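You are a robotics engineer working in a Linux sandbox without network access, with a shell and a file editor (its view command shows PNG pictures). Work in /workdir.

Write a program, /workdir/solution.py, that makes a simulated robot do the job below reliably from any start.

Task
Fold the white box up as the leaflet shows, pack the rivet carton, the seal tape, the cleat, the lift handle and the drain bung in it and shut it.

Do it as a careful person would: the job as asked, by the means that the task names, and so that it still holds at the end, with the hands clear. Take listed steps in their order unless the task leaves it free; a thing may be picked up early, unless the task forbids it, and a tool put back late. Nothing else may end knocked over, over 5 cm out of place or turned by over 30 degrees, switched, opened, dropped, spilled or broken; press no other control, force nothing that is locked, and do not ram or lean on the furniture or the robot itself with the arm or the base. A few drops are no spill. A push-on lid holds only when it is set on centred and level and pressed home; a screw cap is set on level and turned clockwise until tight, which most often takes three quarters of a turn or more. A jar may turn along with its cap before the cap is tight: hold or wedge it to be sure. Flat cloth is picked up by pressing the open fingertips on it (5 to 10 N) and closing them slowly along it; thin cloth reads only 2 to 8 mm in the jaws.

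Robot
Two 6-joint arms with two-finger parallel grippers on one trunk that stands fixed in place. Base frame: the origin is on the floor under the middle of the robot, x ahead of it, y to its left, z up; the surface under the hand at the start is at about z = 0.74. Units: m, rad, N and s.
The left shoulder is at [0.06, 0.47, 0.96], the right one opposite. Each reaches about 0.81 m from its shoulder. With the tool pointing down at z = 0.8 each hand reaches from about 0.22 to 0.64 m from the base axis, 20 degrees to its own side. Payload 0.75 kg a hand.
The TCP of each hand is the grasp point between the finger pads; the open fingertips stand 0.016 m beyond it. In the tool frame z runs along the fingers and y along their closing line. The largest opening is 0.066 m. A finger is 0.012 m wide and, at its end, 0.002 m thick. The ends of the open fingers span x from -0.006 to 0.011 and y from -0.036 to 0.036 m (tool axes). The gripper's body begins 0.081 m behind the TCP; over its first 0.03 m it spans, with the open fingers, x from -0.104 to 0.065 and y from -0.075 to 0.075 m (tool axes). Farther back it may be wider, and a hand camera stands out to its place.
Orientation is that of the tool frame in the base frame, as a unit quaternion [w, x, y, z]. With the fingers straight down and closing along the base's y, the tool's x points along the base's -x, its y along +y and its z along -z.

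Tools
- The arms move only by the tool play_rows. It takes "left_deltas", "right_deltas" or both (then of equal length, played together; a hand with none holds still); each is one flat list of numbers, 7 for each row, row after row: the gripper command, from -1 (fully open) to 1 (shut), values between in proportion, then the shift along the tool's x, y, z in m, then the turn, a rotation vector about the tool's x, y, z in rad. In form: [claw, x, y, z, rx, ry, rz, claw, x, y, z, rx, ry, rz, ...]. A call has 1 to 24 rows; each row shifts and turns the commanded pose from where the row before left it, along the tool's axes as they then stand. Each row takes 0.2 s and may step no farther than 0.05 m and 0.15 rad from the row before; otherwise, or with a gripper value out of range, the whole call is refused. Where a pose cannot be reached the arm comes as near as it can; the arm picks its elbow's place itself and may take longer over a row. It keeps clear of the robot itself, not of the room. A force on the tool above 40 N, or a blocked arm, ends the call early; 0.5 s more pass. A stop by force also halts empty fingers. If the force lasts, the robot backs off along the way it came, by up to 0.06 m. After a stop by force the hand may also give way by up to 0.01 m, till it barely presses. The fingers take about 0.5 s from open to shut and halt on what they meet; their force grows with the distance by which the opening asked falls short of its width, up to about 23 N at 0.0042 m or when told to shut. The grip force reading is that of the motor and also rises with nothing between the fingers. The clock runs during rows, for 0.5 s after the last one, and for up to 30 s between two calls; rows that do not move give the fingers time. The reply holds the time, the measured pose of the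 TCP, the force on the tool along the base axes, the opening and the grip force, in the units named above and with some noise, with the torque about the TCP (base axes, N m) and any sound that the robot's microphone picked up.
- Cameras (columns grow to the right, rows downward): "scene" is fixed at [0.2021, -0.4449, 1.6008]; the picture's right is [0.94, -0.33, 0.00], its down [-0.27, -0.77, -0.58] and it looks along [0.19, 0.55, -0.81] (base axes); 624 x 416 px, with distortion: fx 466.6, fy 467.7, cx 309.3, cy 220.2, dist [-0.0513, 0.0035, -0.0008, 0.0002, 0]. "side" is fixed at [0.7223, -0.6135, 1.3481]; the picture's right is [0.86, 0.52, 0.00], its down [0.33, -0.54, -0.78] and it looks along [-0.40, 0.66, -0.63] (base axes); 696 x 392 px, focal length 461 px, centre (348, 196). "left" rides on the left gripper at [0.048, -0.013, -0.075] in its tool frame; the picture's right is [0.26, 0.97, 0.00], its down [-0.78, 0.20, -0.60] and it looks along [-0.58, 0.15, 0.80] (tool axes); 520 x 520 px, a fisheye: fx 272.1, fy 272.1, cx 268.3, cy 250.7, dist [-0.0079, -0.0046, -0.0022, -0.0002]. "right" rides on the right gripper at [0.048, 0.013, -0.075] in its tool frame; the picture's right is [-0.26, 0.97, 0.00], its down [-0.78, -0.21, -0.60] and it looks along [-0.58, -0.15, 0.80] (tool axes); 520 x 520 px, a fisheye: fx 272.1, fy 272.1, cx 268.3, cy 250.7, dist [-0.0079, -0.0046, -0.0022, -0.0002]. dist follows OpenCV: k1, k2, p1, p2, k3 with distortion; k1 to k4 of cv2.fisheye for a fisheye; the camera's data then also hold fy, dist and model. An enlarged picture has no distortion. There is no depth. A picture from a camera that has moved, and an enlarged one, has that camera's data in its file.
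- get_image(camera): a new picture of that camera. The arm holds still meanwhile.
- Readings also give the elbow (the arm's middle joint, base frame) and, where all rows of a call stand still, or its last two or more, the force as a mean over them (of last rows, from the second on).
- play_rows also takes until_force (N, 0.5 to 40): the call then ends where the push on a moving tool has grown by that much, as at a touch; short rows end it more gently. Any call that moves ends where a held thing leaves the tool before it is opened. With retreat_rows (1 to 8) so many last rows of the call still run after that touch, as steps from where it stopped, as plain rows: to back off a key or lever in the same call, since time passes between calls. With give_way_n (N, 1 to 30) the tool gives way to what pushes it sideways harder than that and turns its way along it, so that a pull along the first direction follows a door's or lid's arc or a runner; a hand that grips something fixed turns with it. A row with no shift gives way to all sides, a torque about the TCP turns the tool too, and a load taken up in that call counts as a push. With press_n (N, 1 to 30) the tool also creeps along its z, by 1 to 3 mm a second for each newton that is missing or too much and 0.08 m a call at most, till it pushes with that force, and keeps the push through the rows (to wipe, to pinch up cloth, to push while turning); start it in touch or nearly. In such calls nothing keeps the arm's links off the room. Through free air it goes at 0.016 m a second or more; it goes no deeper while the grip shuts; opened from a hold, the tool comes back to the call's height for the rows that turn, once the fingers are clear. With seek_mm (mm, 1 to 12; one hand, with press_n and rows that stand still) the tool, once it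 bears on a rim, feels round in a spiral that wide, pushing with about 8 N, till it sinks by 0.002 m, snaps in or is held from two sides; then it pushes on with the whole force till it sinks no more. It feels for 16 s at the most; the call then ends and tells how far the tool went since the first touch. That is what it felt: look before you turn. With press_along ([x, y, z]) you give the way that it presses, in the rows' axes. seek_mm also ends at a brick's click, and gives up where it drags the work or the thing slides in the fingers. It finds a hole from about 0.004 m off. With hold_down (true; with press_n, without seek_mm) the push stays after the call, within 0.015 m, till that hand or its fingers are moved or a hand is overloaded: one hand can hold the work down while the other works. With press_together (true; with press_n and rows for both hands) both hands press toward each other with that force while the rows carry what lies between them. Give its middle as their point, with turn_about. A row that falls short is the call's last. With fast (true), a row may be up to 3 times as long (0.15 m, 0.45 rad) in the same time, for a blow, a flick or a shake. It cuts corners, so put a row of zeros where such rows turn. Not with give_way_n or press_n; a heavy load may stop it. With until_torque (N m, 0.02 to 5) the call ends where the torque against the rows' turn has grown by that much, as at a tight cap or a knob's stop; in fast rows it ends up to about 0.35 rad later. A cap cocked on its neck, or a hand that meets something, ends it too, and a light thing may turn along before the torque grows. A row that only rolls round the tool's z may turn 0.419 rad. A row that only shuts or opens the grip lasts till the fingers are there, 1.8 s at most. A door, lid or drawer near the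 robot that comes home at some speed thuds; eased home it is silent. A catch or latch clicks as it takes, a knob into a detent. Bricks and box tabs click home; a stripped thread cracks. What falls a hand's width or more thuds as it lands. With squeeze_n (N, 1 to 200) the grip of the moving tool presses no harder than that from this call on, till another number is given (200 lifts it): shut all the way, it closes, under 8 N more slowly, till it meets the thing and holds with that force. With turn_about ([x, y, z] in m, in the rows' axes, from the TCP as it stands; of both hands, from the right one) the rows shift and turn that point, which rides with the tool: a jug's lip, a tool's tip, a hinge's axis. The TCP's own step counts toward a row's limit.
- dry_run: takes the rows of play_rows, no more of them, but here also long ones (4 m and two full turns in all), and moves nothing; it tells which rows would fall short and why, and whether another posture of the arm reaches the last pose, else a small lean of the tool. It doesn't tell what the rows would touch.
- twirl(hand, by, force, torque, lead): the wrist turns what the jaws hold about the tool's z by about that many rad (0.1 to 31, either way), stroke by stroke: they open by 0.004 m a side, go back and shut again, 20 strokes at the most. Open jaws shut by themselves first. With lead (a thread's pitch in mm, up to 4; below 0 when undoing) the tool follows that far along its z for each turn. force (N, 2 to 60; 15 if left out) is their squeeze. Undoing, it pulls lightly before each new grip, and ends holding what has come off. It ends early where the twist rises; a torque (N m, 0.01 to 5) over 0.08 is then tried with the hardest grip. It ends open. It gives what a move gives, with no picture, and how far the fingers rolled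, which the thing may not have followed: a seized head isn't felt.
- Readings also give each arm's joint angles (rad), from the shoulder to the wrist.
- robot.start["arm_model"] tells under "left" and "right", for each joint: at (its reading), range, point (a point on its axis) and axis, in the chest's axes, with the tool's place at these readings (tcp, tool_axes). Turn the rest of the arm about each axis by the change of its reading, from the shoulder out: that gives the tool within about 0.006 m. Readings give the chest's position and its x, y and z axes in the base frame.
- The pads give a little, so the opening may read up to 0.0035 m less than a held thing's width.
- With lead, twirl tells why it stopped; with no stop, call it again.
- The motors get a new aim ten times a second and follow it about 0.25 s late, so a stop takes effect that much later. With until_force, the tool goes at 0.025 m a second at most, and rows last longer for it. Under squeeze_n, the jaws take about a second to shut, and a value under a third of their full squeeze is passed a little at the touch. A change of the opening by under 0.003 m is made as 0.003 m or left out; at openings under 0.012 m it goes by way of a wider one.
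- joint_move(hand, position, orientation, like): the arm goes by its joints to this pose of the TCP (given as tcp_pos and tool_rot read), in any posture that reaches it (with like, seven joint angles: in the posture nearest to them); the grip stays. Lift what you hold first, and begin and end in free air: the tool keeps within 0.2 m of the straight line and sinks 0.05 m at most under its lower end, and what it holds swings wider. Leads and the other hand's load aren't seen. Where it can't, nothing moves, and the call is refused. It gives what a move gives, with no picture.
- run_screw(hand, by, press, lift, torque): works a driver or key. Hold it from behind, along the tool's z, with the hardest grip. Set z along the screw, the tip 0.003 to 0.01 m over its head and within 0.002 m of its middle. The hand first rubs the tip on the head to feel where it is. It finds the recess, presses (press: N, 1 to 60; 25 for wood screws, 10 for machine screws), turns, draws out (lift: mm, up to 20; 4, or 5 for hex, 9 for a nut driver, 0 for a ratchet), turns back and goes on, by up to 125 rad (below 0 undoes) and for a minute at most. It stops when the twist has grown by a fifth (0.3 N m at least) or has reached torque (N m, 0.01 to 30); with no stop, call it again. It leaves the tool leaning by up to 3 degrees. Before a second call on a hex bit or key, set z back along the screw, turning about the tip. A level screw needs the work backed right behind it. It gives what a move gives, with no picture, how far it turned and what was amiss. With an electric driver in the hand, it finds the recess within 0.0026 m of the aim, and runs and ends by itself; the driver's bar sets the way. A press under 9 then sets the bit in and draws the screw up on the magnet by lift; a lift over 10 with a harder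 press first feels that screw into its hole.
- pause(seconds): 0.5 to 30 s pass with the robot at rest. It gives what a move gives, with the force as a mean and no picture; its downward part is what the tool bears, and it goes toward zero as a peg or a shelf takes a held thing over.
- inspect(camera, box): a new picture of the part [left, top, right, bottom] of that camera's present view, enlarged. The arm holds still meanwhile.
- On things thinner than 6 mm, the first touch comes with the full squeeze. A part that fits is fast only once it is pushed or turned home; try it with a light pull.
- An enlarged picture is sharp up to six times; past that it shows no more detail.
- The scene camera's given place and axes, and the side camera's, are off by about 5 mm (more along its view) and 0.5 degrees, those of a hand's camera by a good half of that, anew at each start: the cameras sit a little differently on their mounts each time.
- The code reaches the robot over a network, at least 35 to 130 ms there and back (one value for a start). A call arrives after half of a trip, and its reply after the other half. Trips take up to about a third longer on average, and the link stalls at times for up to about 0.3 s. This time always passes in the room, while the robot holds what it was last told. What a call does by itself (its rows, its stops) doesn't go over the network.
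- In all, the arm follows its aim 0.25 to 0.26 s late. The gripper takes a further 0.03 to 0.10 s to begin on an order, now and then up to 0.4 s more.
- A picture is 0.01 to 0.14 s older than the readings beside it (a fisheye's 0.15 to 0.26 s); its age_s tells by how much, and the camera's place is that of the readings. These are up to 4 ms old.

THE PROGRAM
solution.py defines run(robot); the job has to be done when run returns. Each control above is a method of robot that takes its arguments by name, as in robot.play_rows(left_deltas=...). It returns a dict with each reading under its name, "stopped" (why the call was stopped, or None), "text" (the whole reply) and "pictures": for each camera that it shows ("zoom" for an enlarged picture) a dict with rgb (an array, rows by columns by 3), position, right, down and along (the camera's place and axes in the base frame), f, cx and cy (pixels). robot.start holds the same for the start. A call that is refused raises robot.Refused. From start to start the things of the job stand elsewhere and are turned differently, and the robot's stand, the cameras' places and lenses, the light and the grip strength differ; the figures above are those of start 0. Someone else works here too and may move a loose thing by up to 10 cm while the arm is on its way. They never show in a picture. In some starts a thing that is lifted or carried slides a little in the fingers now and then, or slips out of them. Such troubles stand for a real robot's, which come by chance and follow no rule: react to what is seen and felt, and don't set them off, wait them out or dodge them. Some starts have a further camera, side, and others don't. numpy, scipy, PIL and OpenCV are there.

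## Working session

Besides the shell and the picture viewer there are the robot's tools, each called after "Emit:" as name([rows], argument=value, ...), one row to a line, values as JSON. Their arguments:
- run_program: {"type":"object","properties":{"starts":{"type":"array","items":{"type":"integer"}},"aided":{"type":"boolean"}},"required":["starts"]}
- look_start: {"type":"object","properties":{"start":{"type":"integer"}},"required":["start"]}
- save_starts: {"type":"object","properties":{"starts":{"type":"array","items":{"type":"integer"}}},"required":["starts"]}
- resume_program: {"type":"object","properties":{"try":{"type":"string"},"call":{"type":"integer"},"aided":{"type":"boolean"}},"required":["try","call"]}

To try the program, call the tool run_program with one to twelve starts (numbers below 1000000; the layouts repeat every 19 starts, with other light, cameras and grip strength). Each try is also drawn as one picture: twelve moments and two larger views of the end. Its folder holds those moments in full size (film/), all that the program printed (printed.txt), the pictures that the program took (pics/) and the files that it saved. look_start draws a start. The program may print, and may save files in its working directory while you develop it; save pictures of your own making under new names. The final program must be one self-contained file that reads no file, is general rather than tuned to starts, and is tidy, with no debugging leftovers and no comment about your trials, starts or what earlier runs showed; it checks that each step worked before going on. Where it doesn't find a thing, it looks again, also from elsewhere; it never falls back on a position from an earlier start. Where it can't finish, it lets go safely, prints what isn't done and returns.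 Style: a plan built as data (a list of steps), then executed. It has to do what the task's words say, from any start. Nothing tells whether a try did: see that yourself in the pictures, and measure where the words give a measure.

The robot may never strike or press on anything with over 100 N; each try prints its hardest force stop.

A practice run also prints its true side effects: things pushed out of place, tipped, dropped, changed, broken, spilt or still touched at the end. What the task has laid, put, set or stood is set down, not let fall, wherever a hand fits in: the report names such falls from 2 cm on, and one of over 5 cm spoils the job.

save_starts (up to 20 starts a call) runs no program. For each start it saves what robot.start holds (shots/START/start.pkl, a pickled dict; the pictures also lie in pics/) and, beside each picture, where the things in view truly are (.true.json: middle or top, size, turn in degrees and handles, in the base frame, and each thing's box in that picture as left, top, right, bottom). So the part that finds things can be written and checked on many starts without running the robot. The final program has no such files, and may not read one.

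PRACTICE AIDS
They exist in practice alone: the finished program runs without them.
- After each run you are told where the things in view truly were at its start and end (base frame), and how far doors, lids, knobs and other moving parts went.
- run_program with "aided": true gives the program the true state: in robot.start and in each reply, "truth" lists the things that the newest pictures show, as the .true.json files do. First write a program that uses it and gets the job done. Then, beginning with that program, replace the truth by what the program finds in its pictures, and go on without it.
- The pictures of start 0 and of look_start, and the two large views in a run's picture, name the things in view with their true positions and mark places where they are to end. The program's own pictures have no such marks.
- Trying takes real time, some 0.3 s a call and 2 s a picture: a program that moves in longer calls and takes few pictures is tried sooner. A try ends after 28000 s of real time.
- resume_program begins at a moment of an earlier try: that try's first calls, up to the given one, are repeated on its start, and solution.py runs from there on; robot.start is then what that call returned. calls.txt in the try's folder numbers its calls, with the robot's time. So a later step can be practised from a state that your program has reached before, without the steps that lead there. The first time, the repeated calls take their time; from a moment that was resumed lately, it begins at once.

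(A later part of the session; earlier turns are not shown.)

```bash
cd /workdir && sed -n 1,303p dev/job.py
```

```text
# ---------------------------------------------------------------- the job
PARK = {"left": Goal([0.26, 0.42, 1.05], DOWN, OPEN), "right": Goal([0.27, -0.40, 1.03], DOWN, OPEN)}
ROLLED = {"front": 90, "top": 81, "inner": 99}
# Where the hands look from: place, lean, its heading, the camera's side. First round the blank, then over the table.
ROUND_BLANK = {
    "left": [((0, 0.10, 0.20), 0, 0, 180), ((0, 0.12, 0.15), 30, -60, 110), ((0.04, 0.04, 0.14), 30, 20, 120),
             ((0, 0, 0.14), 10, -45, 60), ((-0.05, 0.04, 0.14), 30, -140, 100), ((0, -0.02, 0.18), 10, 120, 220)],
    "right": [((0, -0.24, 0.20), 5, 90, 230), ((0, -0.16, 0.14), 35, 70, 270), ((0.05, -0.20, 0.13), 35, 10, 240),
              ((0, -0.12, 0.13), 50, 70, 150), ((-0.05, -0.18, 0.13), 35, 140, 300), ((0, -0.24, 0.12), 10, 60, 280)]}
OVER_TABLE = {
    "left": [((0.46, 0.08, 0.17), 10, -45, 140)],
    "right": [((0.47, -0.08, 0.17), 15, 45, 100), ((0.55, -0.20, 0.17), 10, 30, 190), ((0.35, -0.22, 0.17), 0, 0, 180)]}


class Job:
    def __init__(self, robot):
        self.rig, self.box, self.taken_at, self.attempt = Rig(robot), None, {}, 0
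        self.things = {entry[0]: Thing(*entry) for entry in THINGS}

    # ------------------------------------------------------------ looking
    def tour(self, hand, stations, origin=(0, 0)):
        views = []
        for place, tilt, heading, side in stations:
            goal = Goal(np.add([*origin, TABLE], place), aim(lean(tilt, heading), x=level(side)), OPEN)
            self.rig.move(speed=0.2, rest=2, **{hand: self.rig.way(hand, self.rig.goal[hand], goal)})
            views.append(self.rig.look(hand))
            self.rig.learn_trim(hand)
        return views

    def survey(self):
        """Find the blank, calibrate arms and cameras on it, and find what else is on the table."""
        rig = self.rig
        rig.move(speed=0.2, **PARK)
        fixed, own = [rig.look(name) for name in rig.lenses if name not in HANDS], []
        rough = find_blank(fixed + [View(rig.robot.start["pictures"]["left"], "left")], [0.4, 0.1], 0.3,
                           np.radians(np.arange(-180, 180, 5)))[1]
        for h, farthest in zip(HANDS, (0.25, 0.16)):
            origin = np.clip(rough.t[:2, 3], (0.34, 0.05), (0.40, farthest))
            views = self.tour(h, ROUND_BLANK[h], origin) + self.tour(h, OVER_TABLE[h])
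            rig.cal.mount[h] = find_mount(views, rig.cal.mount[h])
            rig.move(speed=0.2, **{h: PARK[h]})
            own += views
        box, used = rig.cal.add(fixed + own, rough)
        require(min(map(used.count, HANDS)) >= 3, "the blank was not seen well")
        for view in own:
            rig.place(view)
        self.box, overhead = box, Overhead(own)
        self.note_things(overhead)
        rig.ground.survey(overhead, box, self.loose_things())

    def loose_things(self, but=None):
        return [t for t in self.things.values() if t.t is not None and t is not but]

    def note_things(self, overhead):
        for thing in self.things.values():
            score, t = thing.find(overhead, (0.48, -0.12), 0.3)
            thing.t = t if score > SEEN else None
            note_thing(thing, score, t)

    def pictures(self, hands, margin):
        balls = box_balls(self.box)[:, :3]
        middle = (balls.min(0) + balls.max(0)) / 2
        radius = np.linalg.norm(balls - middle, axis=1).max() + margin
        return [self.rig.look(name) if name in HANDS else self.rig.look(name, middle, radius)
                for name in self.rig.lenses if name in hands or name not in HANDS]

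    def watch(self, *hands, shift=0.012, loose=None):
        """Fit the box to new pictures from the fixed cameras and these hands; gives the pictures."""
        box, views = self.box.copy(), self.pictures(hands, shift)
        matched, sought = locate(box, views, shift, loose or {})
        compare(box, views, matched, sought, loose)
        require(matched.sum() > max(60, 0.3 * sought.sum()), "the box is not seen where it should be")
        self.box = box
        return views

    def find_box(self, creases):
        """Look for the box with both hands, from one side after another. A wing that was not yet turned cannot be square."""
        loose = {name: (-30 if "ear" in name else -4, min(self.box[name] + 55, 100) if "wing" in name else 100)
                 for name in creases}
        for heading in (0, 50, -50):
            x, y = np.clip(self.box.t[:2, 3], (0.3, 0.05), (0.42, 0.3))
            self.tour("left", [((x, y + 0.1, 0.25), 15, -60, 150 + heading)])
            self.tour("right", [((x, y - 0.22, 0.2), 30, 70, 250 + heading)])
            with contextlib.suppress(Trouble):
                return self.watch(*HANDS, shift=0.13, loose=loose)
        raise Trouble("the box was not found")

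    # ------------------------------------------------------------ small moves
    def local(self, hand):
        """The fingertips in the box's axes (mm)."""
        return (self.rig.tip(hand)[:3, 3] - [*self.box.t[:2, 3], TABLE]) @ rz(self.box.yaw) * 1000

    def go(self, hand, goal, above=0.0):
        """Travel to a place in free air; the other hand gives way if it is idle."""
        rig, other = self.rig, self.rig.goal[OTHER[hand]]
        if other.gap > 0.02 and not other.push.any() and rig.rooms(**rig.goal | {hand: goal})["the other arm"] < 0.02:
            rig.travel(OTHER[hand], PARK[OTHER[hand]], box_balls(self.box))
        rig.travel(hand, goal.but(UP * above, push=(0, 0, 0)), box_balls(self.box))

    def go_alone(self, hand, goal):
        self.park(OTHER[hand])
        self.go(hand, goal)

    def park(self, *hands):
        for h in hands or HANDS:
            if np.linalg.norm(self.rig.goal[h].p - PARK[h].p) > 0.01:
                self.go(h, PARK[h])

    def press(self, **goals):
        for h, goal in goals.items():
            self.go(h, goal, 0.012)
            self.rig.settle(h, 0.002, tries=2)
        self.rig.move(speed=0.04, **goals)

    def hold(self, goal):
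        if np.linalg.norm(goal.p - self.rig.goal["right"].p) > 0.012:
            self.press(right=goal)

    def lift(self, *hands, by=0.05):
        self.rig.move(rest=1, **{h: [self.rig.here(h), self.rig.here(h).but(UP * by)] for h in hands})

    def take(self, hand, goal, gap, thick=BOARD):
        """Come in with open jaws and shut them on board of that thickness."""
        self.rig.move(speed=0.07, **{hand: goal.but(gap=gap)})
        require(np.linalg.norm(self.rig.miss(hand)) < 0.009, "the fingers met something")
        self.rig.settle(hand, 0.002, tries=2)
        self.rig.move(rest=2, **{hand: goal})
        require(0.3 * thick < self.rig.gap(hand) < thick + 0.003, "the fingers missed the board")

    def let_go(self, hand, gap, back=0.04):
        rig = self.rig
        here = rig.here(hand).but(gap=gap)
        rig.move(rest=1, **{hand: [here] * 3 + [rig.past_deck(hand, backed(here, k * back)) for k in (0.5, 1)]})

    def hold_tray(self):
        if np.linalg.norm(wall_grip(self.box).p - self.rig.goal["right"].p) > 0.02:
            self.go("right", backed(wall_grip(self.box), 0.055, 0.04))
            self.watch("right")
            self.take("right", wall_grip(self.box), 0.04, 3 * BOARD)
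            self.rig.move(right=self.rig.goal["right"].but(push=-4 * UP))

    def leave_tray(self):
        if np.linalg.norm(wall_grip(self.box).p - self.rig.goal["right"].p) < 0.02:
            self.let_go("right", 0.03, 0.06)

    # ------------------------------------------------------------ making room
    def best_place(self, paths, things, rising, needed, wanted=0.006):
        """The place for the box, near where it lies, that leaves most room."""
        rig, now = self.rig, np.array([*self.box.t[:2, 3], self.box.yaw])
        states = [self.box] + [self.box.copy({rising: angle}) for angle in (20, 40) if rising]
        shape = np.unique(np.vstack([box_balls(box.put(0, 0, 0), 0.015) for box in states]), axis=0)

        def merit(p, least):
            cost, balls = 0.012 * np.linalg.norm((p - now) * [1, 1, 0.15]), shape.copy()
            balls[:, :2] = shape[:, :2] @ rz(p[2])[:2, :2].T + p[:2]
            clear = min(rig.ground.room(balls), off_deck(balls))
            room = wanted if p is now else min(wanted, clear - 0.003, 5 * clear)
            if rising:
                room = min(room, off_deck(balls) - 0.009)
            for thing in things:
                room = min(room, 0.2 * (cdist(balls[:, :2], thing.t[None, :2, 3]).min() - 0.06))
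            for path in paths(self.box.put(*p)) if room - cost > least else ():
                room = min(room, rig.room(**path)) if room - cost > least else room
            return room - cost

        stay = merit(now, -1)
        best = max(stay + 0.002, needed), now
        if stay < 0.001:
            grid = list(itertools.product(np.arange(0.30, 0.47, 0.03), np.arange(0.06, 0.31, 0.04), (-0.4, -0.2, 0, 0.2)))
            steps = np.array(list(itertools.product((-1, 0, 1), repeat=3))) * [0.01, 0.014, 0.07]
            for k in range(3):
                for p in best[1] + steps / k if k else np.array(grid):
                    best = max(best, (merit(p, best[0]), p), key=first)
            note_place(stay, best, paths)
        return self.box.put(*best[1])

    def make_room(self, paths, things=(), rising=None, needed=-1):
        """Bring the box to where there is room for the hands' paths, for taking these things and for a rising panel."""
        for attempt in range(7):
            step = difference(self.best_place(paths, things, rising, needed).t, self.box.t)
            length = np.linalg.norm(step * [1, 1, 1, 0, 0, 0.15])
            if length < 0.008:
                return
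            way = [self.box.put(*(self.box.t[:2, 3] + k * step[:2]), self.box.yaw + k * step[5]) for k in np.linspace(0, 1, 6)]
            sides = [s for s in SIDES if self.box[SIDES[s]] > 75]
            self.leave_tray()
            self.drag(way, sides) if sides else self.slide(way, length, 5 + 1.5 * attempt)

    def slide(self, way, length, force):
        """Slide the flat blank with both hands pressing on it, as far as they have room; it follows them only in part."""
        rig = self.rig
        for count in (6, 4, 3):
            pads = {h: rig.roomiest({h: [pad(box, h, u, v, tilt, skew) for box in way[:count]]} for v in vs for skew in (0, -20, 20)
                                    for tilt in (20, 32, 44) for u in (0, -60, 70))[h]
                    for h, vs in zip(HANDS, ((150, 40), (-155, -100)))}
            if rig.room(**pads) > -0.002:
                break
        self.press(**{h: pads[h][0] for h in HANDS})
        for h in HANDS:
            rig.learn_fingers(h)
        print("   fingers", *[round(rig.cal.fingers[h][2, 3] * 1000, 1) for h in HANDS])
        drag = {h: force * unit(pads[h][-1].p - pads[h][0].p) for h in HANDS}
        rig.move(speed=0.14, **{h: [g.but(0.08 * (g.p - pads[h][0].p), push=g.push + drag[h]) for g in pads[h][1:]] for h in HANDS})
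        self.box = way[count // 2]
        self.lift(*HANDS, by=0.08)
        self.watch(*HANDS, shift=0.025 + 0.55 * length)

    def drag(self, way, sides):
        """Move the box by one of its upright sides."""
        self.park("right")
        paths = ([side_grip(box, s, tilt).but(gap=0.034) for box in way] for tilt in (0, 20) for s in sides)
        path = self.rig.roomiest({"left": [backed(p[0], 0.05)] + p + [backed(p[-1], 0.05)]} for p in paths)["left"]
        self.go("left", path[0])
        self.take("left", path[1].but(gap=0), 0.034)
        self.rig.move(left=[g.but(UP * 0.001, gap=0) for g in path[1:-1]])
        self.box = way[-1]
        self.let_go("left", 0.034, 0.09)
        self.watch("left", shift=0.025)

    # ------------------------------------------------------------ folding
    def fold_side(self, s):
        name = SIDES[s]
        for roll_up in (self.pinch_ear, self.span_side):
            if self.box[name] < 3:
                roll_up(s)
                self.box[name] = 20
                self.go("left", side_push(self.box, s, 20, 20), 0.05)
                self.watch("left", shift=0.045, loose={name: (0, 40)})
        require(self.box[name] > 1, "the side did not come off the table")
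        if self.box[name] < 14:
            self.wedge_side(s)
        if self.box[name] < 82:
            self.raise_side(s)

    def pinch_ear(self, s):
        """Roll the flat side up by its front ear, pinched by its edges."""
        rig = self.rig
        self.make_room(lambda box: [{"left": [ear_pinch(box, s, 105, -166, 50, 0)] + ear_roll(box, s, (25, 48))},
                                    side_hands(box, s)], rising=SIDES[s])
        self.go_alone("left", ear_pinch(self.box, s, 105, -166, 50, 0).but(UP * 0.014))
        self.watch("left")
        box, slit = self.box, (102.3, 103.4, 101.2)[self.attempt % 3]
        rig.move(speed=0.03, left=ear_pinch(box, s, 105, -164, 50, 0))
        rig.creep("left", [ear_pinch(box, s, slit, v, 50, 0) for v in (-158, -153, -149, -145, -141, -136, -130)])
        rig.move(speed=0.03, left=ear_pinch(box, s, slit, -129.5, 50))
        rig.move(rest=1, left=ear_pinch(box, s, 104).but(gap=0.028))
        rig.move(speed=0.06, rest=3, left=ear_roll(box, s, [5], 8) + ear_roll(box, s, (12, 24, 36, 48), 17))
        show("roll", "left"), peek(r=0, cams=["left"])
        rig.move(speed=0.06, rest=1, left=ear_roll(box, s, [38], 10) + ear_roll(box, s, [28])
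                 + [ear_roll(box, s, [22])[0].but(gap=0.048)])

    def span_side(self, s):
        """Roll the flat side up between the fingertips. The inner one holds by friction, so the squeeze begins gently."""
        rig = self.rig
        self.make_room(lambda box: [{"left": [side_span(box, s, 60, a) for a in (0, 25, 46)]}, side_hands(box, s)],
                       rising=SIDES[s])
        self.go_alone("left", side_span(self.box, s, 60).but(UP * 0.017))
        self.watch("left")
        rig.move(left=side_span(self.box, s, 60).but(UP * 0.007))
        rig.settle("left", tries=3)
        for gap, squeeze, force, angles in ((60, 200, 3, [0]), (50, 200, 3, [0, 0]), (50, 200, 22, [0]), (36, 7, 22, [0, 0]),
                                            (36, 7, 25 + 3 * s, [12]), (36, 13, 25 + 3 * s, [13, 20, 27, 34, 41])):
            rig.move(speed=0.04, squeeze=squeeze, left=[side_span(self.box, s, gap, a, force) for a in angles])
            show(f"span {angles[-1]} {rig.reply['left_gripper_force']}", "left")
        rig.move(rest=1, left=[side_span(self.box, s, 46, 28, 5), side_span(self.box, s, 58, 24)])

    def wedge_side(self, s):
        """Bend the side up far enough for an upright finger to push it."""
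        rig, name, start = self.rig, SIDES[s], self.box[SIDES[s]]
        self.make_room(lambda box: [{"left": [side_wedge(box, s, start, 8), side_wedge(box, s, 50)], "right": front_pins(box)[0]}])
        box = self.box
        self.press(left=side_wedge(box, s, start, 8, 0, -2), right=front_pins(box)[0])
        rig.move(speed=0.03, rest=3, left=[side_wedge(box, s, start, 0, 9, -2)]
                 + [side_wedge(box, s, a, 0, 10, 4) for a in np.linspace(start, 52, 5)])
        show("wedge"), peek(r=0, cams=["left"])
        rig.move(left=[side_wedge(box, s, 25), side_wedge(box, s, 25, 25)])
        self.box[name] = 22
        self.lift("left")
        self.watch("left", shift=0.025, loose={name: (0, 40)})
        require(self.box[name] > 12, "the side did not bend up")

    def raise_side(self, s):
        """Push the side over, well past upright, so that it springs back to upright."""
        rig, name, start = self.rig, SIDES[s], min(self.box[SIDES[s]], 80)
        self.make_room(lambda box: [side_hands(box, s)], rising=name)
        self.go("left", side_push(self.box, s, start, 12), 0.04)
        self.hold(front_pins(self.box)[0])
        rig.move(speed=0.07, left=[side_push(self.box, s, start, 12)]
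                 + [side_push(self.box, s, a) for a in np.linspace(start, 155, 10)])
        for angle in range(159, 176, 4):
            u, _, z = self.local("left")
            if np.degrees(np.arctan2(z - 3.3, abs(u) - 68.5)) < 147:
                rig.move(rest=2, left=side_push(self.box, s, angle))
        rig.wait(2)
        show("over", "left"), peek()
        rig.move(speed=0.08, left=[side_push(self.box, s, a, 4) for a in (125, 105, 86)] + [side_push(self.box, s, 70, 10)])
        self.box[name] = 87
        self.lift("left", by=0.07)
        self.watch("left", loose={name: (10, 120), ear_name(s, -1): (-50, 10), ear_name(s, 1): (-50, 10)})
        require(self.box[name] > 80, "the side does not stay up")
```

```bash
cd /workdir && cat dev/rig.py dev/body.py; sed -n 248,268p dev/moves.py; cat /tmp/g1.py
```

```text
# ---------------------------------------------------------------- moving the soft arms
TIP = pose([0.003, 0.0, 0.016], np.eye(3))
FRICTION = np.array([0.005, 0.0125, 0.007, 0.0015, 0.001, 0.0045])
COMPLIANCE = 1 / np.array([250.0, 265.0, 227.0, 40.0, 40.0, 20.0])
OPEN = 0.066


def sag(hand, q):
    """How far the arm's own weight pulls each joint from its aim."""
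    t, p, a = chain(hand, q)
    upper, fore, along, across = (np.cross(v, -UP) @ a.T for v in (p[2] - p[1], p[3] - p[2], t[:3, 2], t[:3, 0]))
    outer = fore + 0.06 * along
    return np.array([0, 42.6 * upper[1] + 38.1 * outer[1], 26.6 * outer[2], 11.6 * along[3] - 2.1 * across[3],
                     8.8 * along[4] - 0.9 * across[4], 0]) / 1000


def aim(z, y=None, x=None):
    """Tool axes with the fingers along z and the closing line (or the camera's side) towards y (or x)."""
    z = unit(z)
    x = unit(np.cross(y, z)) if x is None else unit(x - z * (z @ x))
    return np.column_stack([x, np.cross(z, x), z])


class Goal:
    """Where the fingertips are to be, how far open, and with what force they push on the work."""

    def __init__(self, p, r, gap=None, push=(0, 0, 0)):
        self.p, self.r, self.gap, self.push = np.array(p, float), np.array(r), gap, np.array(push, float)

    def but(self, by=(0, 0, 0), **new):
        return Goal(**{"p": self.p + by, "r": self.r, "gap": self.gap, "push": self.push, **new})

    def towards(self, other, s):
        return Goal(self.p + s * (other.p - self.p), self.r @ rotm(s * rotv(self.r.T @ other.r)),
                    self.gap + s * (other.gap - self.gap), self.push + s * (other.push - self.push))


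class Trouble(Exception):
    """A step did not work."""


def require(condition, otherwise):
    if not condition:
        raise Trouble(otherwise)


class Rig:
    """The robot with its calibration: takes true fingertip goals, gives true poses and pictures."""

    def __init__(self, robot):
        self.robot, self.reply = robot, robot.start
        self.cal, self.ground = Calibration(robot.start), Ground()
        self.lenses = {name: Camera(pic) for name, pic in robot.start["pictures"].items()}
        self.aims, self.goal, self.slide = {}, {}, {}
        self.clicks, self.lost_at = 0, None
        self.trim = {h: np.zeros(3) for h in HANDS}
        for h in HANDS:
            q = self.joints(h)
            self.aims[h], self.goal[h], self.slide[h] = fk(h, q - sag(h, q)), self.here(h), np.zeros(6)
            if np.linalg.norm(rotv(DOWN @ self.aims[h][:3, :3])) < 0.03:
                self.aims[h][:3, :3] = DOWN

    def joints(self, hand):
        return ik(hand, read_pose(self.reply, hand))

    def tip(self, hand):
        return self.cal.tool(hand, self.joints(hand)) @ TIP

    def gap(self, hand):
        return self.reply[hand + "_grip_width"]

    def here(self, hand):
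        t = self.tip(hand)
        return Goal(t[:3, 3], t[:3, :3], self.goal[hand].gap if hand in self.goal else self.gap(hand))

    def miss(self, hand):
        return self.goal[hand].p - self.tip(hand)[:3, 3]

    def joints_for(self, hand, goal):
        return self.cal.joints(hand, pose(goal.p, goal.r) @ inv(TIP))

    def rooms(self, **goals):
        arms = {h: (self.joints_for(h, g), OPEN if g.gap is None else g.gap) for h, g in goals.items()}
        out = rooms(self.ground, arms)
        for h, goal in goals.items():
            if out[h + " joints"] < -0.015:
                out[h + " joints"] -= np.linalg.norm((self.cal.tool(h, arms[h][0]) @ TIP)[:3, 3] - goal.p)
        return out

    def room(self, **paths):
        """The least spare room while the hands go through these goals together."""
        paths = {h: p if isinstance(p, list) else [p] for h, p in paths.items()}
        for h, path in paths.items():
            if np.abs(np.diff([self.joints_for(h, g) for g in path], axis=0)).max(initial=0) > 3:
                return -0.05
        return min(min(self.rooms(**{h: p[min(k, len(p) - 1)] for h, p in paths.items()}).values())
                   for k in range(max(map(len, paths.values()))))

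    def row(self, hand, goal, last_q):
        """One row towards a goal, allowing for the joints' sag, friction and give."""
        q = self.joints_for(hand, goal.but(self.trim[hand]))
        self.slide[hand] = np.clip(self.slide[hand] + (q - last_q) / 0.003, -1, 1)
        load = COMPLIANCE * (goal.push @ jacobian(hand, q)[:3])
        step = inv(self.aims[hand]) @ fk(hand, q - sag(hand, q) + FRICTION * self.slide[hand] + load)
        shift, turn = step[:3, 3], rotv(step[:3, :3])
        shift, turn = shift / max(1, np.linalg.norm(shift) / 0.049), turn / max(1, np.linalg.norm(turn) / 0.149)
        self.aims[hand] = self.aims[hand] @ pose(shift, rotm(turn))
        return [float(np.clip(1 - 2 * goal.gap / OPEN, -1, 1)), *shift.tolist(), *turn.tolist()], q

    def move(self, speed=0.1, rest=0, trims=None, squeeze=200, **paths):
        """Lead the hands through their goals together."""
        todo = self.stations({h: p if isinstance(p, list) else [p] for h, p in paths.items()}, speed)
        todo += todo[-1:] * rest
        q = {h: self.joints_for(h, self.goal[h].but(self.trim[h])) for h in paths}
        for h in paths:
            angles = np.array([q[h]] + [self.joints_for(h, station[h]) for station in todo])
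            if np.abs(np.diff(angles, axis=0)).max() > 2:
                raise Trouble(f"the {h} wrist cannot turn that far")
        self.guard(todo)
        self.trim.update(trims or {})
        while todo:
            rows, done = {h + "_deltas": [] for h in paths}, min(len(todo), 24)
            for station, h in itertools.product(todo[:done], paths):
                row, q[h] = self.row(h, station[h], q[h])
                rows[h + "_deltas"] += row
            self.reply = self.robot.play_rows(squeeze_n=squeeze, **rows)
            self.clicks += self.reply["text"].count("click")
            stop = self.reply["stopped"] or "out of reach" in self.reply["text"] and "a hand could not reach"
            if stop:
                self.aims = {h: fk(h, self.joints(h) - sag(h, self.joints(h))) for h in HANDS}
                self.goal.update({h: self.here(h) for h in paths})
                if "left the tool" not in stop:
                    raise Trouble(stop)
                self.lost_at = self.goal[next(iter(paths))].p
                done = int(re.search(r"row (\d+)|$", stop).group(1) or done)
            self.goal.update(todo[done - 1])
            todo = todo[done:]

    def past_deck(self, hand, goal):
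        """The goal, moved ahead as far as it takes to clear the robot's deck."""
        return goal.but([max(-self.rooms(**{hand: goal})[hand + " deck"], 0), 0, 0])

    def way(self, hand, a, b):
        """Goals from a to b along which the joints turn evenly, and the height changes evenly."""
        qa, qb = self.joints_for(hand, a), self.joints_for(hand, b)
        n = 1 + int(max(np.linalg.norm(b.p - a.p) / 0.033, np.linalg.norm((qb - qa)[3:]) / 0.12))
        tips = [self.cal.tool(hand, qa + (qb - qa) * k / n) @ TIP for k in range(1, n)]
        return [Goal([*t[:2, 3], z], t[:3, :3], b.gap) for t, z in zip(tips, np.linspace(a.p[2], b.p[2], n + 1)[1:])] + [b]

    def detour(self, hand, a, b):
        """The way for a hand with a load, bowed towards the robot till both clear what stands on the table."""
        way, load = self.way(hand, a, b), np.array([[*rz(k * np.pi / 6) @ [0.06, 0, -0.015], 0] for k in range(12)])

        def bowed(by):
            return [self.past_deck(hand, g.but([-by * np.sin(np.pi * k / len(way)), 0, 0])) for k, g in enumerate(way[:-1], 1)]

        def cost(by):
            return 0.02 * by - sum(min(0, self.room(**{hand: g}), self.ground.room(load + [*g.p, 0])) for g in bowed(by))

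        return bowed(min(np.linspace(0, 0.5, 8) * np.linalg.norm(b.p - a.p), key=cost)) + [b]

    def travel(self, hand, goal, clear, below=0.0, squeeze=200):
        """Go up, over what is in the way (the balls clear, by below more) and down to a goal in free air."""
        start, other = self.goal[hand].but(push=(0, 0, 0)), OTHER[hand]
        best = (-1, None)
        for height in TABLE + below + np.array([0.05, 0.09, 0.13, 0.18, 0.24]):
            a, b = (self.past_deck(hand, g.but(UP * max(height - g.p[2], 0))) for g in (start, goal))
            way = self.way(hand, a, b)
            room = min(self.room(**{hand: way[::2], other: self.goal[other]}), min(
                min(apart(body(hand, self.joints_for(hand, g), OPEN), clear) - 0.025, g.p[2] - TABLE - 0.03) - below
                for g in way[::2]))
            if room > best[0] + 0.002:
                best = room, [a] + way + [goal]
            if room > 0.004:
                break
        self.move(speed=0.2, rest=1, squeeze=squeeze, **{hand: best[1]})
        self.learn_trim(hand)

    def settle(self, hand, within=0.001, axes=(1, 1, 1), tries=4, squeeze=200):
        """Trim the aim till the free fingertips are at their goal."""
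        for _ in range(tries):
            miss = self.miss(hand) * axes
            if np.linalg.norm(miss) < within:
                return
            self.move(trims={hand: np.clip(self.trim[hand] + 0.7 * miss, -0.02, 0.02)}, squeeze=squeeze,
                      **{hand: self.goal[hand]})

    def learn_trim(self, hand):
        self.trim[hand] = self.trim[hand] + 0.4 * self.miss(hand)

    def learn_fingers(self, hand):
        """The fingertips rest on a surface of known height: that tells how long the fingers truly are."""
        if self.reply[hand + "_ft_force"][2] > 5:
            self.cal.fingers[hand][2, 3] += np.clip(self.miss(hand)[2], -0.004, 0.002) / self.goal[hand].r[2, 2]

    def creep(self, hand, goals):
        """Go through goals in a row, trimming the aim at each, while the joints keep sliding one way."""
        for k, goal in enumerate(goals):
            self.move(speed=0.03, trims={hand: self.trim[hand] + 0.5 * (k > 0) * self.miss(hand)}, **{hand: goal})

    def look(self, name, at=None, radius=None):
        """A calibrated picture, enlarged to a ball round a point if one is given."""
        q, lens = self.joints(name) if name in HANDS else None, self.lenses[name]
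        t = self.cal.camera(name, q, lens.t)
        if at is None:
            pic = self.robot.get_image(camera=name)["pictures"][name]
        else:
            size = np.array(lens.rgb.shape[1::-1])
            u = np.clip(lens.lens((at - t[:3, 3]) @ t[:3, :3]), 10, size - 10)
            k = lens.f[0] * radius / np.linalg.norm(at - t[:3, 3])
            part = np.r_[np.maximum(u - k, 0), np.minimum(u + k, size)]
            pic = self.robot.inspect(camera=name, box=[int(v) for v in part])["pictures"]["zoom"]
        return self.place(View(pic, name, q))

    def place(self, view):
        view.t, view.mount = self.cal.camera(view.name, view.q, self.lenses[view.name].t), self.cal.mount.get(view.name)
        return view

    def roomiest(self, options, enough=0.005):
        """The first of the options (paths by hand) that has room enough, else the one with most."""
        best = (-1, None)
        for paths in options:
            best = max(best, (self.room(**paths), paths), key=first)
            if best[0] > enough:
                break
        return best[1]

    def wait(self, seconds):
        for _ in range(int(np.ceil(seconds / 30))):
            self.reply = self.robot.pause(seconds=max(float(seconds / np.ceil(seconds / 30)), 0.5))

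    def stations(self, paths, speed):
        """The hands' goals row by row; a hand whose list is shorter waits at its last."""
        out = [{h: self.goal[h] for h in paths}]
        for k in range(max(map(len, paths.values()))):
            ends = {h: path[min(k, len(path) - 1)] for h, path in paths.items()}
            legs = {h: (out[-1][h], g.but(gap=out[-1][h].gap if g.gap is None else g.gap)) for h, g in ends.items()}
            n = int(np.ceil(max(max(np.linalg.norm(b.p - a.p) / (0.2 * speed), np.linalg.norm(b.push - a.push) / 6,
                                    np.linalg.norm(rotv(a.r.T @ b.r)) / 0.13, 1) for a, b in legs.values())))
            out += [{h: a.towards(b, j / n) for h, (a, b) in legs.items()} for j in range(1, n + 1)]
        return out[1:]

    def guard(self, stations):
        """Refuse a move that would lead into the table, the deck or the other arm."""
        now = self.rooms(**self.goal)
        for station in stations[::-2]:
            for kind, room in self.rooms(**self.goal | station).items():
                if room < min(TOUCHING.get(kind.split()[-1], -1), now[kind] - 0.002):
                    raise Trouble(f"no room ({kind})")


# ---------------------------------------------------------------- room for the arms
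DECK_FRONT, DECK_BOTTOM, DECK_TOP = 0.18, 0.77, 0.833


def along_edges(corners, pairs, step):
    return np.vstack([np.linspace(corners[i], corners[k], 2 + int(np.linalg.norm(corners[i] - corners[k]) / step))
                      for i, k in pairs])


def frustum(a, b):
    """Points on the edges between two level rectangles, each x, x, y, y, z in mm."""
    corners = np.array([(r[i], r[k], r[4]) for r in (a, b) for i, k in ((0, 2), (1, 2), (1, 3), (0, 3))]) / 1000
    pairs = [(k + n, (k + 1) % 4 + n) for k in range(4) for n in (0, 4)] + [(k, k + 4) for k in range(4)]
    return np.unique(along_edges(corners, pairs, 0.022), axis=0)


FINGER = np.vstack([frustum((-3, 9, 0, 2.5, 16), (-24, 22, 2, 26, -45)),
                    frustum((-26, 26, 0, 27, -55), (-26, 26, 0, 27, -76))])
HOUSING = np.vstack([frustum((-22, 22, -75, 75, -81), (-22, 22, -75, 75, -101)),
                     frustum((-104, -45, -22, 22, -96), (-122, -45, -22, 22, -150)),
                     frustum((42, 66, -23, -3, -72), (42, 66, -23, -3, -93))])


def body(hand, q, gap):
    """Balls (x, y, z, radius) that outline an arm and its hand, the fingers first."""
    t, joints, _ = chain(hand, q)
    finger = FINGER + [0, gap / 2, 0]
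    points = np.vstack([finger, finger * [1, -1, 1], HOUSING * [1, SIDE[hand], 1]]) @ t[:3, :3].T + t[:3, 3]
    links = along_edges([joints[0], joints[2], joints[3], t[:3, 3] - 0.125 * t[:3, 2]], [(0, 1), (1, 2), (2, 3)], 0.035)
    return np.vstack([np.c_[points, np.zeros(len(points))], np.c_[links, np.full(len(links), 0.036)]])


def apart(a, b):
    return (cdist(a[:, :3], b[:, :3]) - a[:, 3:] - b[:, 3]).min()


def off_deck(balls):
    d = np.column_stack([balls[:, 0] - DECK_FRONT, np.maximum(DECK_BOTTOM - balls[:, 2], balls[:, 2] - DECK_TOP)])
    return (np.linalg.norm(np.maximum(d, 0), axis=1) + np.minimum(d.max(1), 0) - balls[:, 3]).min()


def off_pedestal(hand, balls):
    """The spare room between a hand and the pedestal under its own shoulder."""
    p = balls[balls[:, 3] == 0]
    return (np.linalg.norm(p[:, :2] - shoulder(hand)[:2], axis=1) - np.interp(p[:, 2], [0.9, 0.92], [0.102, 0.092])).min()


def joint_room(q):
    """How far (scaled to m) the joints are from their ends, from a stretched elbow and from a straight wrist."""
    return 0.06 * min((q - LIMITS[:, 0]).min() - 0.08, (LIMITS[:, 1] - q).min() - 0.08, q[2] - 0.55, q[4] - 0.2)


def box_balls(box, step=0.03):
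    """Points along the panels' rims and over the floor."""
    ts = box.frames()[0]
    flat = [along_edges(np.c_[poly, np.zeros(len(poly))], [(k - 1, k) for k in range(len(poly))], step) for poly in OUTLINES]
    flat[0] = table_grid((0, 0), 0.1, 0.2 / round(0.2 / step), 0).reshape(-1, 3) * [1, 0.75, 0]
    points = np.vstack([p @ t[:3, :3].T + t[:3, 3] for p, t in zip(flat, ts)])
    return np.c_[points, np.zeros(len(points))]


class Ground:
    """How high things stand on the table, cell by cell."""
    CENTRE, HALF, CELL = np.array([0.45, 0.05]), 0.7, 0.005

    def __init__(self):
        self.fixed = np.zeros(self.grid.shape[:2], np.float32)
        self.height, self.free = self.fixed, self.fixed + 1

    @property
    def grid(self):
        return table_grid(self.CENTRE, self.HALF, self.CELL, TABLE)

    def under(self, thing, margin):
        return (np.abs((self.grid - thing.t[:3, 3]) @ thing.t[:3, :3]) < thing.size / 2 + margin).all(-1)

    def survey(self, overhead, box, things):
        """Note what else stands on the table. What is wide counts as rising away from the robot, like a leaflet's stand;
        what is small gets a margin, as its top may overhang its foot."""
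        grid = self.grid
        flat = ((grid - box.t[:3, 3]) @ box.t[:3, :2]).reshape(-1, 2)
        blank = np.any([in_polygon(flat, poly) for poly in OUTLINES], 0).reshape(grid.shape[:2])
        free = (overhead.share("wood", grid, 1.0) > 0.45) | ndimage.binary_dilation(blank, iterations=4)
        x, y = grid[0, :, 0], grid[:, 0, 1]
        off_table = np.cumsum((y > box.t[1, 3]) & (free[:, (x > 0.26) & (x < 0.44)].mean(1) < 0.6)) > 0
        free |= ndimage.binary_dilation(off_table, iterations=3)[:, None] | (x < 0.25)
        for thing in things:
            free |= self.under(thing, 0.01)
        wide = ndimage.binary_opening(~free, np.ones((13, 13)))
        small = ndimage.binary_dilation(ndimage.binary_opening(~free & ~wide, np.ones((3, 3))), iterations=2)
        self.fixed = np.where(wide, np.minimum(1.4 * self.CELL * np.cumsum(wide, 1), 0.27), 0.038 * small).astype(np.float32)
        self.mark(things)

    def mark(self, things):
        height = np.max([self.fixed] + [np.float32(thing.size[2]) * self.under(thing, 0) for thing in things], 0)
        outside, nearest = ndimage.distance_transform_edt(height == 0, return_indices=True)
        self.free = np.float32(self.CELL * np.where(height == 0, outside - 0.5, 0.5 - ndimage.distance_transform_edt(height)))
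        self.height = height[tuple(nearest)]

    def room(self, balls):
        cells = (balls[:, :2] - self.CENTRE + self.HALF) / self.CELL
        beside, above = sample(self.free, cells, 1.0), balls[:, 2] - TABLE - sample(self.height, cells)
        return (np.maximum(beside, 0.6 * above) - balls[:, 3]).min()


TOUCHING = {"arm": -0.014, "deck": -0.010, "table": -0.002}


def rooms(ground, arms):
    """The spare room (m) of each kind for arms given as joints and opening."""
    balls = {h: body(h, *arms[h]) for h in arms}
    out = {"the other arm": apart(*balls.values()) - 0.016} if len(arms) > 1 else {}
    for h, b in balls.items():
        out.update({h + " joints": joint_room(arms[h][0]), h + " deck": min(off_deck(b) - 0.012, off_pedestal(h, b)),
                    h + " table": b[2 * len(FINGER):, 2].min() - TABLE, h + " things": ground.room(b) - 0.003})
    return out


def tray_room(box, tool, gap, balls):
    """The spare room between an arm (its tool's pose and its balls) and the tray into which it reaches."""
    t, rest = inv(box.t) @ tool, balls[2 * len(FINGER):]
    tips, roots = (np.array([(x, s * (gap * 500 + y), z) for x in xs for s in (-1, 1)]) / 1000 @ t[:3, :3].T + t[:3, 3]
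                   for xs, y, z in (((-3, 9), 2.5, 16), ((-24, 22), 26, -45)))
    p = np.vstack([tips, tips + (roots - tips) * (0.052 - tips[:, 2:]) / (roots - tips)[:, 2:]])
    return min(0.1 - np.abs(p[:, 0]).max(), 0.07 - np.abs(p[:, 1] - 0.002).max(),
               off_block(rest, box.t, [0, 0, 0], [0.107, 0.082, 0.056]),
               off_block(rest, box.frames()[0][INDEX["lid"]], [0, 0.195, 0], [0.1, 0.1, 0.045]))


def off_block(balls, t, middle, half):
    beyond = np.abs((balls[:, :3] - t[:3, 3]) @ t[:3, :3] - middle) - half
    return (np.linalg.norm(np.maximum(beyond, 0), axis=1) + np.minimum(beyond.max(1), 0) - balls[:, 3]).min()


def look_down(hand, p, tilt):
    """A place to look down on the table at p from."""
    z = lean(tilt, bearing(hand, p))
    return Goal([*p[:2], TABLE] - 0.15 * z, aim(z, x=level(bearing(hand, p) + 180)), OPEN)


def bearing(hand, p):
    """The heading (degrees) from a shoulder to a point."""
    return np.degrees(np.arctan2(*(p[:2] - shoulder(hand)[:2])[::-1]))


def pad(box, hand, u, v, tilt, skew):
    """A light pin that leans away from the hand's shoulder."""
    heading = bearing(hand, box.t @ [u / 1000, v / 1000, 0, 1]) - np.degrees(box.yaw) + skew
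    return pin(box, u, v, tilt, heading, 6.5, 30)


def slot_reach(box, hand, thing):
    return {hand: at(box, (*thing.slot * 1000, 6), lean(25 * (hand == "right"), 90), 270, thing.grip[2] * 1000 + 20)}
exec(open('/workdir/dev/vt.py').read())
import re
RIG0=rig
def at_step(run,tag):
    d=sorted(glob.glob(f'/workdir/runs/{run}*'))[0]
    n=int(re.search(r'snap (\d+) '+tag,open(d+'/out.txt').read()).group(1)); j,L=load(run,n)
    for k,t in j.things.items():
        j.things[k]=Thing(*next(a for a in THINGS if a[0]==k)); j.things[k].t=t.t
    if not hasattr(j.rig.cal,'fingers'): j.rig.cal.fingers=RIG0.cal.fingers
    return j,L
if __name__=='__main__':
  ims=[]
  for run in ('099_start269','094_start231'):
    j,L=at_step(run,'bring the tray'); rig=j.rig; th=j.things['rivet carton']
    T={}
    for e in L.values():
        for t in e.get('truth') or []:
            if e['n']<60 and 'white' not in t['name']: T[(t['name'],round(t['centre'][1],2))]=t
    if run[:3]=='099':
        for t in T.values(): print({k:v for k,v in t.items() if k in('name','centre','size','yaw')})
    rig.ground.mark(j.loose_things(but=th)); P=Packer(rig,j.box,th)
    print('direct',[(round(r*1000,1),w) for r,w in P.takes(P.into_box,th.t)[:6]])
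    print('all',[(round(r*1000,1),w) for r,w in P.takes(P.ways,th.t)[:14]])
    g=rig.ground; G=table_grid(th.t[:3,3],0.12,0.0005,TABLE)
    cells=(G[...,:2]-g.CENTRE+g.HALF)/g.CELL
    im=np.dstack([(sample(g.free,cells,1.0)<0)*120]*3).astype(np.uint8)
    for t in T.values():
        c=np.array([(a*t['size'][0]/2,b*t['size'][1]/2,0) for a,b in((-1,-1),(1,-1),(1,1),(-1,1))])@rz(np.radians(t['yaw'])).T+t['centre']
        cv2.polylines(im,[((c[:,:2]-G[0,0,:2])/0.0005).astype(np.int32)],True,(0,255,0))
    ims.append(im)
  sheet(ims,480,2)
```

```bash
cd /workdir && cat > /tmp/h1.py <<'E'
__name__='x'
exec(open('/tmp/g1.py').read())
j,L=at_step('137_start391','find the blank'); rig=j.rig
print(j.box.t[:2,3],np.degrees(j.box.yaw))
tgt=j.box.put(0.370,0.253,np.radians(-17))
step=difference(tgt.t,j.box.t); print(step)
way=[j.box.put(*(j.box.t[:2,3]+k*step[:2]),j.box.yaw+k*step[5]) for k in np.linspace(0,1,6)]
for count in (6,4,3,2):
    pads = {h: rig.roomiest({h: [pad(box, h, u, v, tilt, skew) for box in way[:count]]} for v in vs for skew in (0, -20, 20)
                                    for tilt in (20, 32, 44) for u in (0, -60, 70))[h]
                    for h, vs in zip(HANDS, ((150, 40), (-155, -100)))}
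    print(count,rig.room(**pads),{h:rig.room(**{h:pads[h]}) for h in HANDS})
    for k in range(count):
        r=rig.rooms(**{h:pads[h][k] for h in HANDS})
        print('   ',k,pads['right'][k].p.round(3),pads['left'][k].p.round(3),{a:round(b*1000) for a,b in r.items() if b<0.01})
    r=rig.rooms(**{h:pads[h][-1].but(0.08*(pads[h][-1].p-pads[h][0].p)) for h in HANDS})
    print('   over',{a:round(b*1000) for a,b in r.items() if b<0.01})
E
python3 /tmp/h1.py; cat runs/136_start391/printed.txt
```

```text
[0.44 0.25] 36.528007580574
[-0.07  0.01  0.    0.    0.   -0.93]
6 -0.0015567937968524739 {'left': np.float64(0.005999654342415721), 'right': np.float64(-0.0015567937968524739)}
    0 [0.45 0.13 0.75] [0.35 0.37 0.75] {'left joints': 6, 'right joints': -2}
    1 [0.41 0.13 0.75] [0.36 0.38 0.75] {'left joints': 7, 'right joints': 3}
    2 [0.38 0.14 0.75] [0.37 0.39 0.75] {'left joints': 9, 'right joints': 6}
    3 [0.34 0.15 0.75] [0.39 0.4  0.75] {'right joints': 7}
    4 [0.31 0.16 0.75] [0.4  0.4  0.75] {'left joints': 9, 'right joints': 8}
    5 [0.28 0.17 0.75] [0.41 0.4  0.75] {'left joints': 8, 'right joints': 7}
   over {'left joints': 7, 'right joints': 7, 'right deck': 2}
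4 0.003227012723684311 {'left': np.float64(0.005497167789954691), 'right': np.float64(0.003227012723684311)}
    0 [0.48 0.09 0.75] [0.41 0.41 0.75] {'left joints': 9, 'right joints': 3, 'right things': 4}
    1 [0.44 0.08 0.75] [0.42 0.41 0.75] {'left joints': 8, 'right joints': 9}
    2 [0.39 0.08 0.75] [0.44 0.41 0.75] {'left joints': 7, 'right joints': 9}
    3 [0.35 0.09 0.75] [0.46 0.41 0.75] {'left joints': 5, 'right joints': 8, 'right things': 3}
   over {'left joints': 5, 'right joints': 6, 'right things': 2}
3 0.0032276631881658652 {'left': np.float64(0.006636005232057599), 'right': np.float64(0.0032276631881658652)}
    0 [0.48 0.09 0.75] [0.41 0.41 0.75] {'left joints': 9, 'right joints': 3, 'right things': 4}
    1 [0.44 0.08 0.75] [0.42 0.41 0.75] {'left joints': 8, 'right joints': 9}
    2 [0.39 0.08 0.75] [0.44 0.41 0.75] {'left joints': 7, 'right joints': 9}
   over {'left joints': 6, 'right joints': 8, 'right things': 10}
2 0.0032276631881658652 {'left': np.float64(0.007995303941940105), 'right': np.float64(0.0032276631881658652)}
    0 [0.48 0.09 0.75] [0.41 0.41 0.75] {'left joints': 9, 'right joints': 3, 'right things': 4}
    1 [0.44 0.08 0.75] [0.42 0.41 0.75] {'left joints': 8, 'right joints': 9}
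   over {'left joints': 8, 'right joints': 10}
Done: find the blank and the things
Could not fold the far side up: no room (right deck).
Not done: fold the far side up; fold the near side up; fold the near back ear in; fold the far back ear in; fold the far front ear in; fold the near front ear in; raise the front wall; roll the inner wall over; press the tabs home; lift the lid off the table; fold the far wing; crease the far wing; fold the near wing; crease the near wing; fold the flap; bring the tray near the things; pack the rivet carton; pack the seal tape; pack the cleat; pack the lift handle; pack the drain bung; shut the lid; take the hands away
```

```bash
cd /workdir && cat dev/vt.py dev/dry.py; grep -n "??" -B12 -A6 dev/devtools.py; cat > /tmp/h1.py <<'E'
__name__='x'
exec(open('/tmp/g1.py').read())
j,L=at_step('137_start391','find the blank'); rig=j.rig
s=[k for k in SIDES if SIDES[k]=='far'][0]
tgt=j.best_place(lambda box: [{"left": [ear_pinch(box, s, 105, -166, 50, 0)] + ear_roll(box, s, (25, 48))},side_hands(box, s)],(),'far',-1)
step=difference(tgt.t,j.box.t); print(step*1000)
way=[j.box.put(*(j.box.t[:2,3]+k*step[:2]),j.box.yaw+k*step[5]) for k in np.linspace(0,1,6)]
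for count in (6,4,3,2):
    pads = {h: rig.roomiest({h: [pad(box, h, u, v, tilt, skew) for box in way[:count]]} for v in vs for skew in (0, -20, 20)
                                    for tilt in (20, 32, 44) for u in (0, -60, 70))[h]
                    for h, vs in zip(HANDS, ((150, 40), (-155, -100)))}
    print(count,rig.room(**pads),{h:rig.room(**{h:pads[h]}) for h in HANDS})
    for k in range(count):
        r=rig.rooms(**{h:pads[h][k] for h in HANDS})
        print('   ',k,pads['right'][k].p*1000,pads['left'][k].p*1000,{a:round(b*1000) for a,b in r.items() if b<0.01})
    r=rig.rooms(**{h:pads[h][-1].but(0.08*(pads[h][-1].p-pads[h][0].p)) for h in HANDS})
    print('   over',{a:round(b*1000) for a,b in r.items() if b<0.01})
E
python3 /tmp/h1.py
```

```text
exec(open('/workdir/dev/load.py').read())
TRUE_NAME = {'front wall': 'front', 'wall top': 'top', 'inner wall': 'inner', 'back wall': 'back', 'lid': 'lid', 'lid flap': 'flap'}
for a_, b_ in (('left', 'near'), ('right', 'far')):
    TRUE_NAME.update({a_ + ' side': b_, a_ + ' front ear': b_ + ' front ear', a_ + ' back ear': b_ + ' back ear', a_ + ' lid wing': b_ + ' wing'})
def short(n): return ''.join(w[0] for w in n.split()) if ' ' in n else n
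def view_of(run,e):
    d=sorted(glob.glob(f'/workdir/runs/{run}*'))[0]; t=e['t']
    v=View(dict(rgb=cv2.imread(glob.glob(f"{d}/p{e['n']:03d}_*")[0])[:,:,::-1].copy(),f=e['f'][0],fy=e['f'][1],cx=e['c'][0],cy=e['c'][1],model=e['model'],dist=e['dist'],right=t[:3,0],down=t[:3,1],along=t[:3,2],position=t[:3,3]),e['name'],e['q'])
    return v
def true_box(es,box):
    b=box.copy(); seen=set()
    for e in es:
        for t in e.get('truth') or []:
            if t['name']=='white box': b.t=Box(*t['centre'][:2],np.radians(t['yaw'])).t
            elif 'now' in t and t['name'][10:] in TRUE_NAME: b[TRUE_NAME[t['name'][10:]]]=t['now']; seen.add(TRUE_NAME[t['name'][10:]])
    return b,seen
def draw(v,box):
    im=v.rgb[:,:,::-1].copy(); p,u,n,free=v.rims(box)
    for q in u[free]: cv2.circle(im,tuple(np.round(q).astype(int)),1,(0,0,255),-1)
    return im
def sheet(ims,h=420,cols=4,f='/workdir/pics/a.png'):
    ims=[cv2.resize(i,(int(i.shape[1]*h/i.shape[0]),h),interpolation=cv2.INTER_AREA) for i in ims]
    rows=[np.hstack(ims[k:k+cols]) for k in range(0,len(ims),cols)]; W=max(r.shape[1] for r in rows)
    cv2.imwrite(f,np.vstack([np.pad(r,((0,0),(0,W-r.shape[1]),(0,0))) for r in rows]))
def watch_at(run,n):
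    j,log=load(run); k,loose=log[n]['watch']; es=[log[i] for i in range(n-k+1,n+1)]
    b=Box(0,0,0); b.t,b.angles=es[0]['box'][0].copy(),es[0]['box'][1].copy()
    return b,[view_of(run,e) for e in es],loose,es
def crop(v,im,p,r):
    u=v.project(p); k=int(v.f[0]*r/np.linalg.norm(p-v.t[:3,3])); return cv2.getRectSubPix(im,(2*k,2*k),tuple(map(float,u)))
_watch_at=watch_at
def watch_at(run,n):
    b,V,loose,es=_watch_at(run,n)
    if abs(b['top']-83)<1e-3: a=b.angles.copy(); b.lock(); b.angles=a
    return b,V,loose,es
def drawm(v,box):
    im=v.rgb[:,:,::-1].copy(); p,u,n,free=v.rims(box)
    for q,m in zip(u[free],v.matched[free]): cv2.circle(im,tuple(np.round(q).astype(int)),1+(len(im)>600),(0,200,0) if m else (0,0,255),-1)
    return im
# python3 dev/dry.py STARTS : runs the plan with a perfect fake robot in the true world; prints places and clearance warnings
import sys,types,os
os.makedirs('/tmp/dry',exist_ok=True); src=open('/workdir/solution.py').read(); os.chdir('/tmp/dry')
exec(compile(src,'/workdir/solution.py','exec')); exec(open('/workdir/dev/world.py').read())
OUT=[]
def print(*a,**k):
    if a[0].startswith('  ??'):
        if a[2][0]<-2: OUT.append(f"[{a[2][0]} {a[2][1]} {a[3]}]")
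    elif 'place' in a[0]: OUT.append(f"{JOB.step}:{a[1]}>{a[3]}@{','.join(str(int(x)) for x in a[4])}"+(str(a[5]) if a[3]<0 else ''))
    elif 'plan' in a[0]: OUT.append(a[1][0]+('' if a[3] else '>'))
    else: OUT.append(' '.join(map(str,a)))
def _move(self,speed,rest,trims,squeeze,**paths):
    self.reply=dict(self.reply); self.robot.n+=1
    self.guard(self.stations({h: p if isinstance(p, list) else [p] for h, p in paths.items()},1))
    for h,p in paths.items():
        for g in p if isinstance(p,list) else [p]:
            if np.abs(self.joints_for(h,g)-self.joints_for(h,self.goal[h])).max()>2.2: OUT.append(f'[jump {h} {where()}]')
            self.goal[h]=g.but(gap=self.goal[h].gap if g.gap is None else g.gap)
        t=fk(h,self.joints_for(h,self.goal[h])); x,y,z,w=Rot.from_matrix(t[:3,:3]).as_quat()
        self.reply.update({h+'_tcp_pos':t[:3,3],h+'_tool_rot':[w,x,y,z]})
    if 'lock_front' in where(): self.clicks=2
def nothing(*a,**k): return True
def require(c,t):
    if not c and 'no hand' in t: raise Trouble(t)
_shift=Job.shift
def shift(self,thing,hand,grip,place):
    self.rig.reply[hand+'_grip_width']=thing.width(grip[0]); return _shift(self,thing,hand,grip,place)
Job.shift=shift
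Job.watch=Job.sight=show=peek=compare=Rig.wait=Rig.look=snap=nothing
TRIES=1
UNTIL=int(os.environ.get("U",99))
for s in map(int,sys.argv[1:]):
    t0=time.time(); spy=Spy(types.SimpleNamespace(start=pickle.load(open(f'/workdir/shots/{s}/start.pkl','rb')),Refused=Exception)); JOB=j=Job(spy); spy.rig=j.rig
    j.box,T=true_world(j.rig,s); j.things={t.name:t for t in T}; j.step=1; j.rig.move(**PARK); OUT.clear()
    experiment(j); builtins.print(s,*OUT,'cpu',round(time.time()-t0),flush=True)
82-    return -1
83-TRUE_NAME = {'front wall': 'front', 'wall top': 'top', 'inner wall': 'inner', 'back wall': 'back', 'lid': 'lid', 'lid flap': 'flap'}
84-for a_, b_ in (('left', 'near'), ('right', 'far')):
85-    TRUE_NAME.update({a_ + ' side': b_, a_ + ' front ear': b_ + ' front ear', a_ + ' back ear': b_ + ' back ear', a_ + ' lid wing': b_ + ' wing'})
86-def short(n): return ''.join(w[0] for w in n.split()) if ' ' in n else n
87-LAST = {}
88-_move = Rig.move
89-def move_checked(self, speed=0.1, rest=0, trims=None, squeeze=200, **paths):
90-    P = {h: paths.get(h, self.goal[h]) for h in HANDS}; P = {h: p if isinstance(p, list) else [p] for h, p in P.items()}; worst = (0,)
91-    for k in range(max(map(len, P.values()))):
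92-        for n, v in self.rooms(**{h: p[min(k, len(p) - 1)] for h, p in P.items()}).items():
93-            if n.split()[0] in paths or n.startswith('the'): worst = min(worst, (round(v * 1000), n, k))
94:    if worst[0] < 0: print('  ?? call', self.robot.n + 1, worst, where())
95-    return _move(self, speed, rest, trims, squeeze, **paths)
96-Rig.move = move_checked
97-
98-def where(): return '>'.join(f.name for f in traceback.extract_stack() if hasattr(Job, f.name))
99-
100-def why(**paths):Traceback (most recent call last):
  File "/tmp/h1.py", line 5, in <module>
    tgt=j.best_place(lambda box: [{"left": [ear_pinch(box, s, 105, -166, 50, 0)] + ear_roll(box, s, (25, 48))},side_hands(box, s)],(),'far',-1)
  File "<string>", line 1689, in best_place
NameError: name 'note_place' is not defined
```

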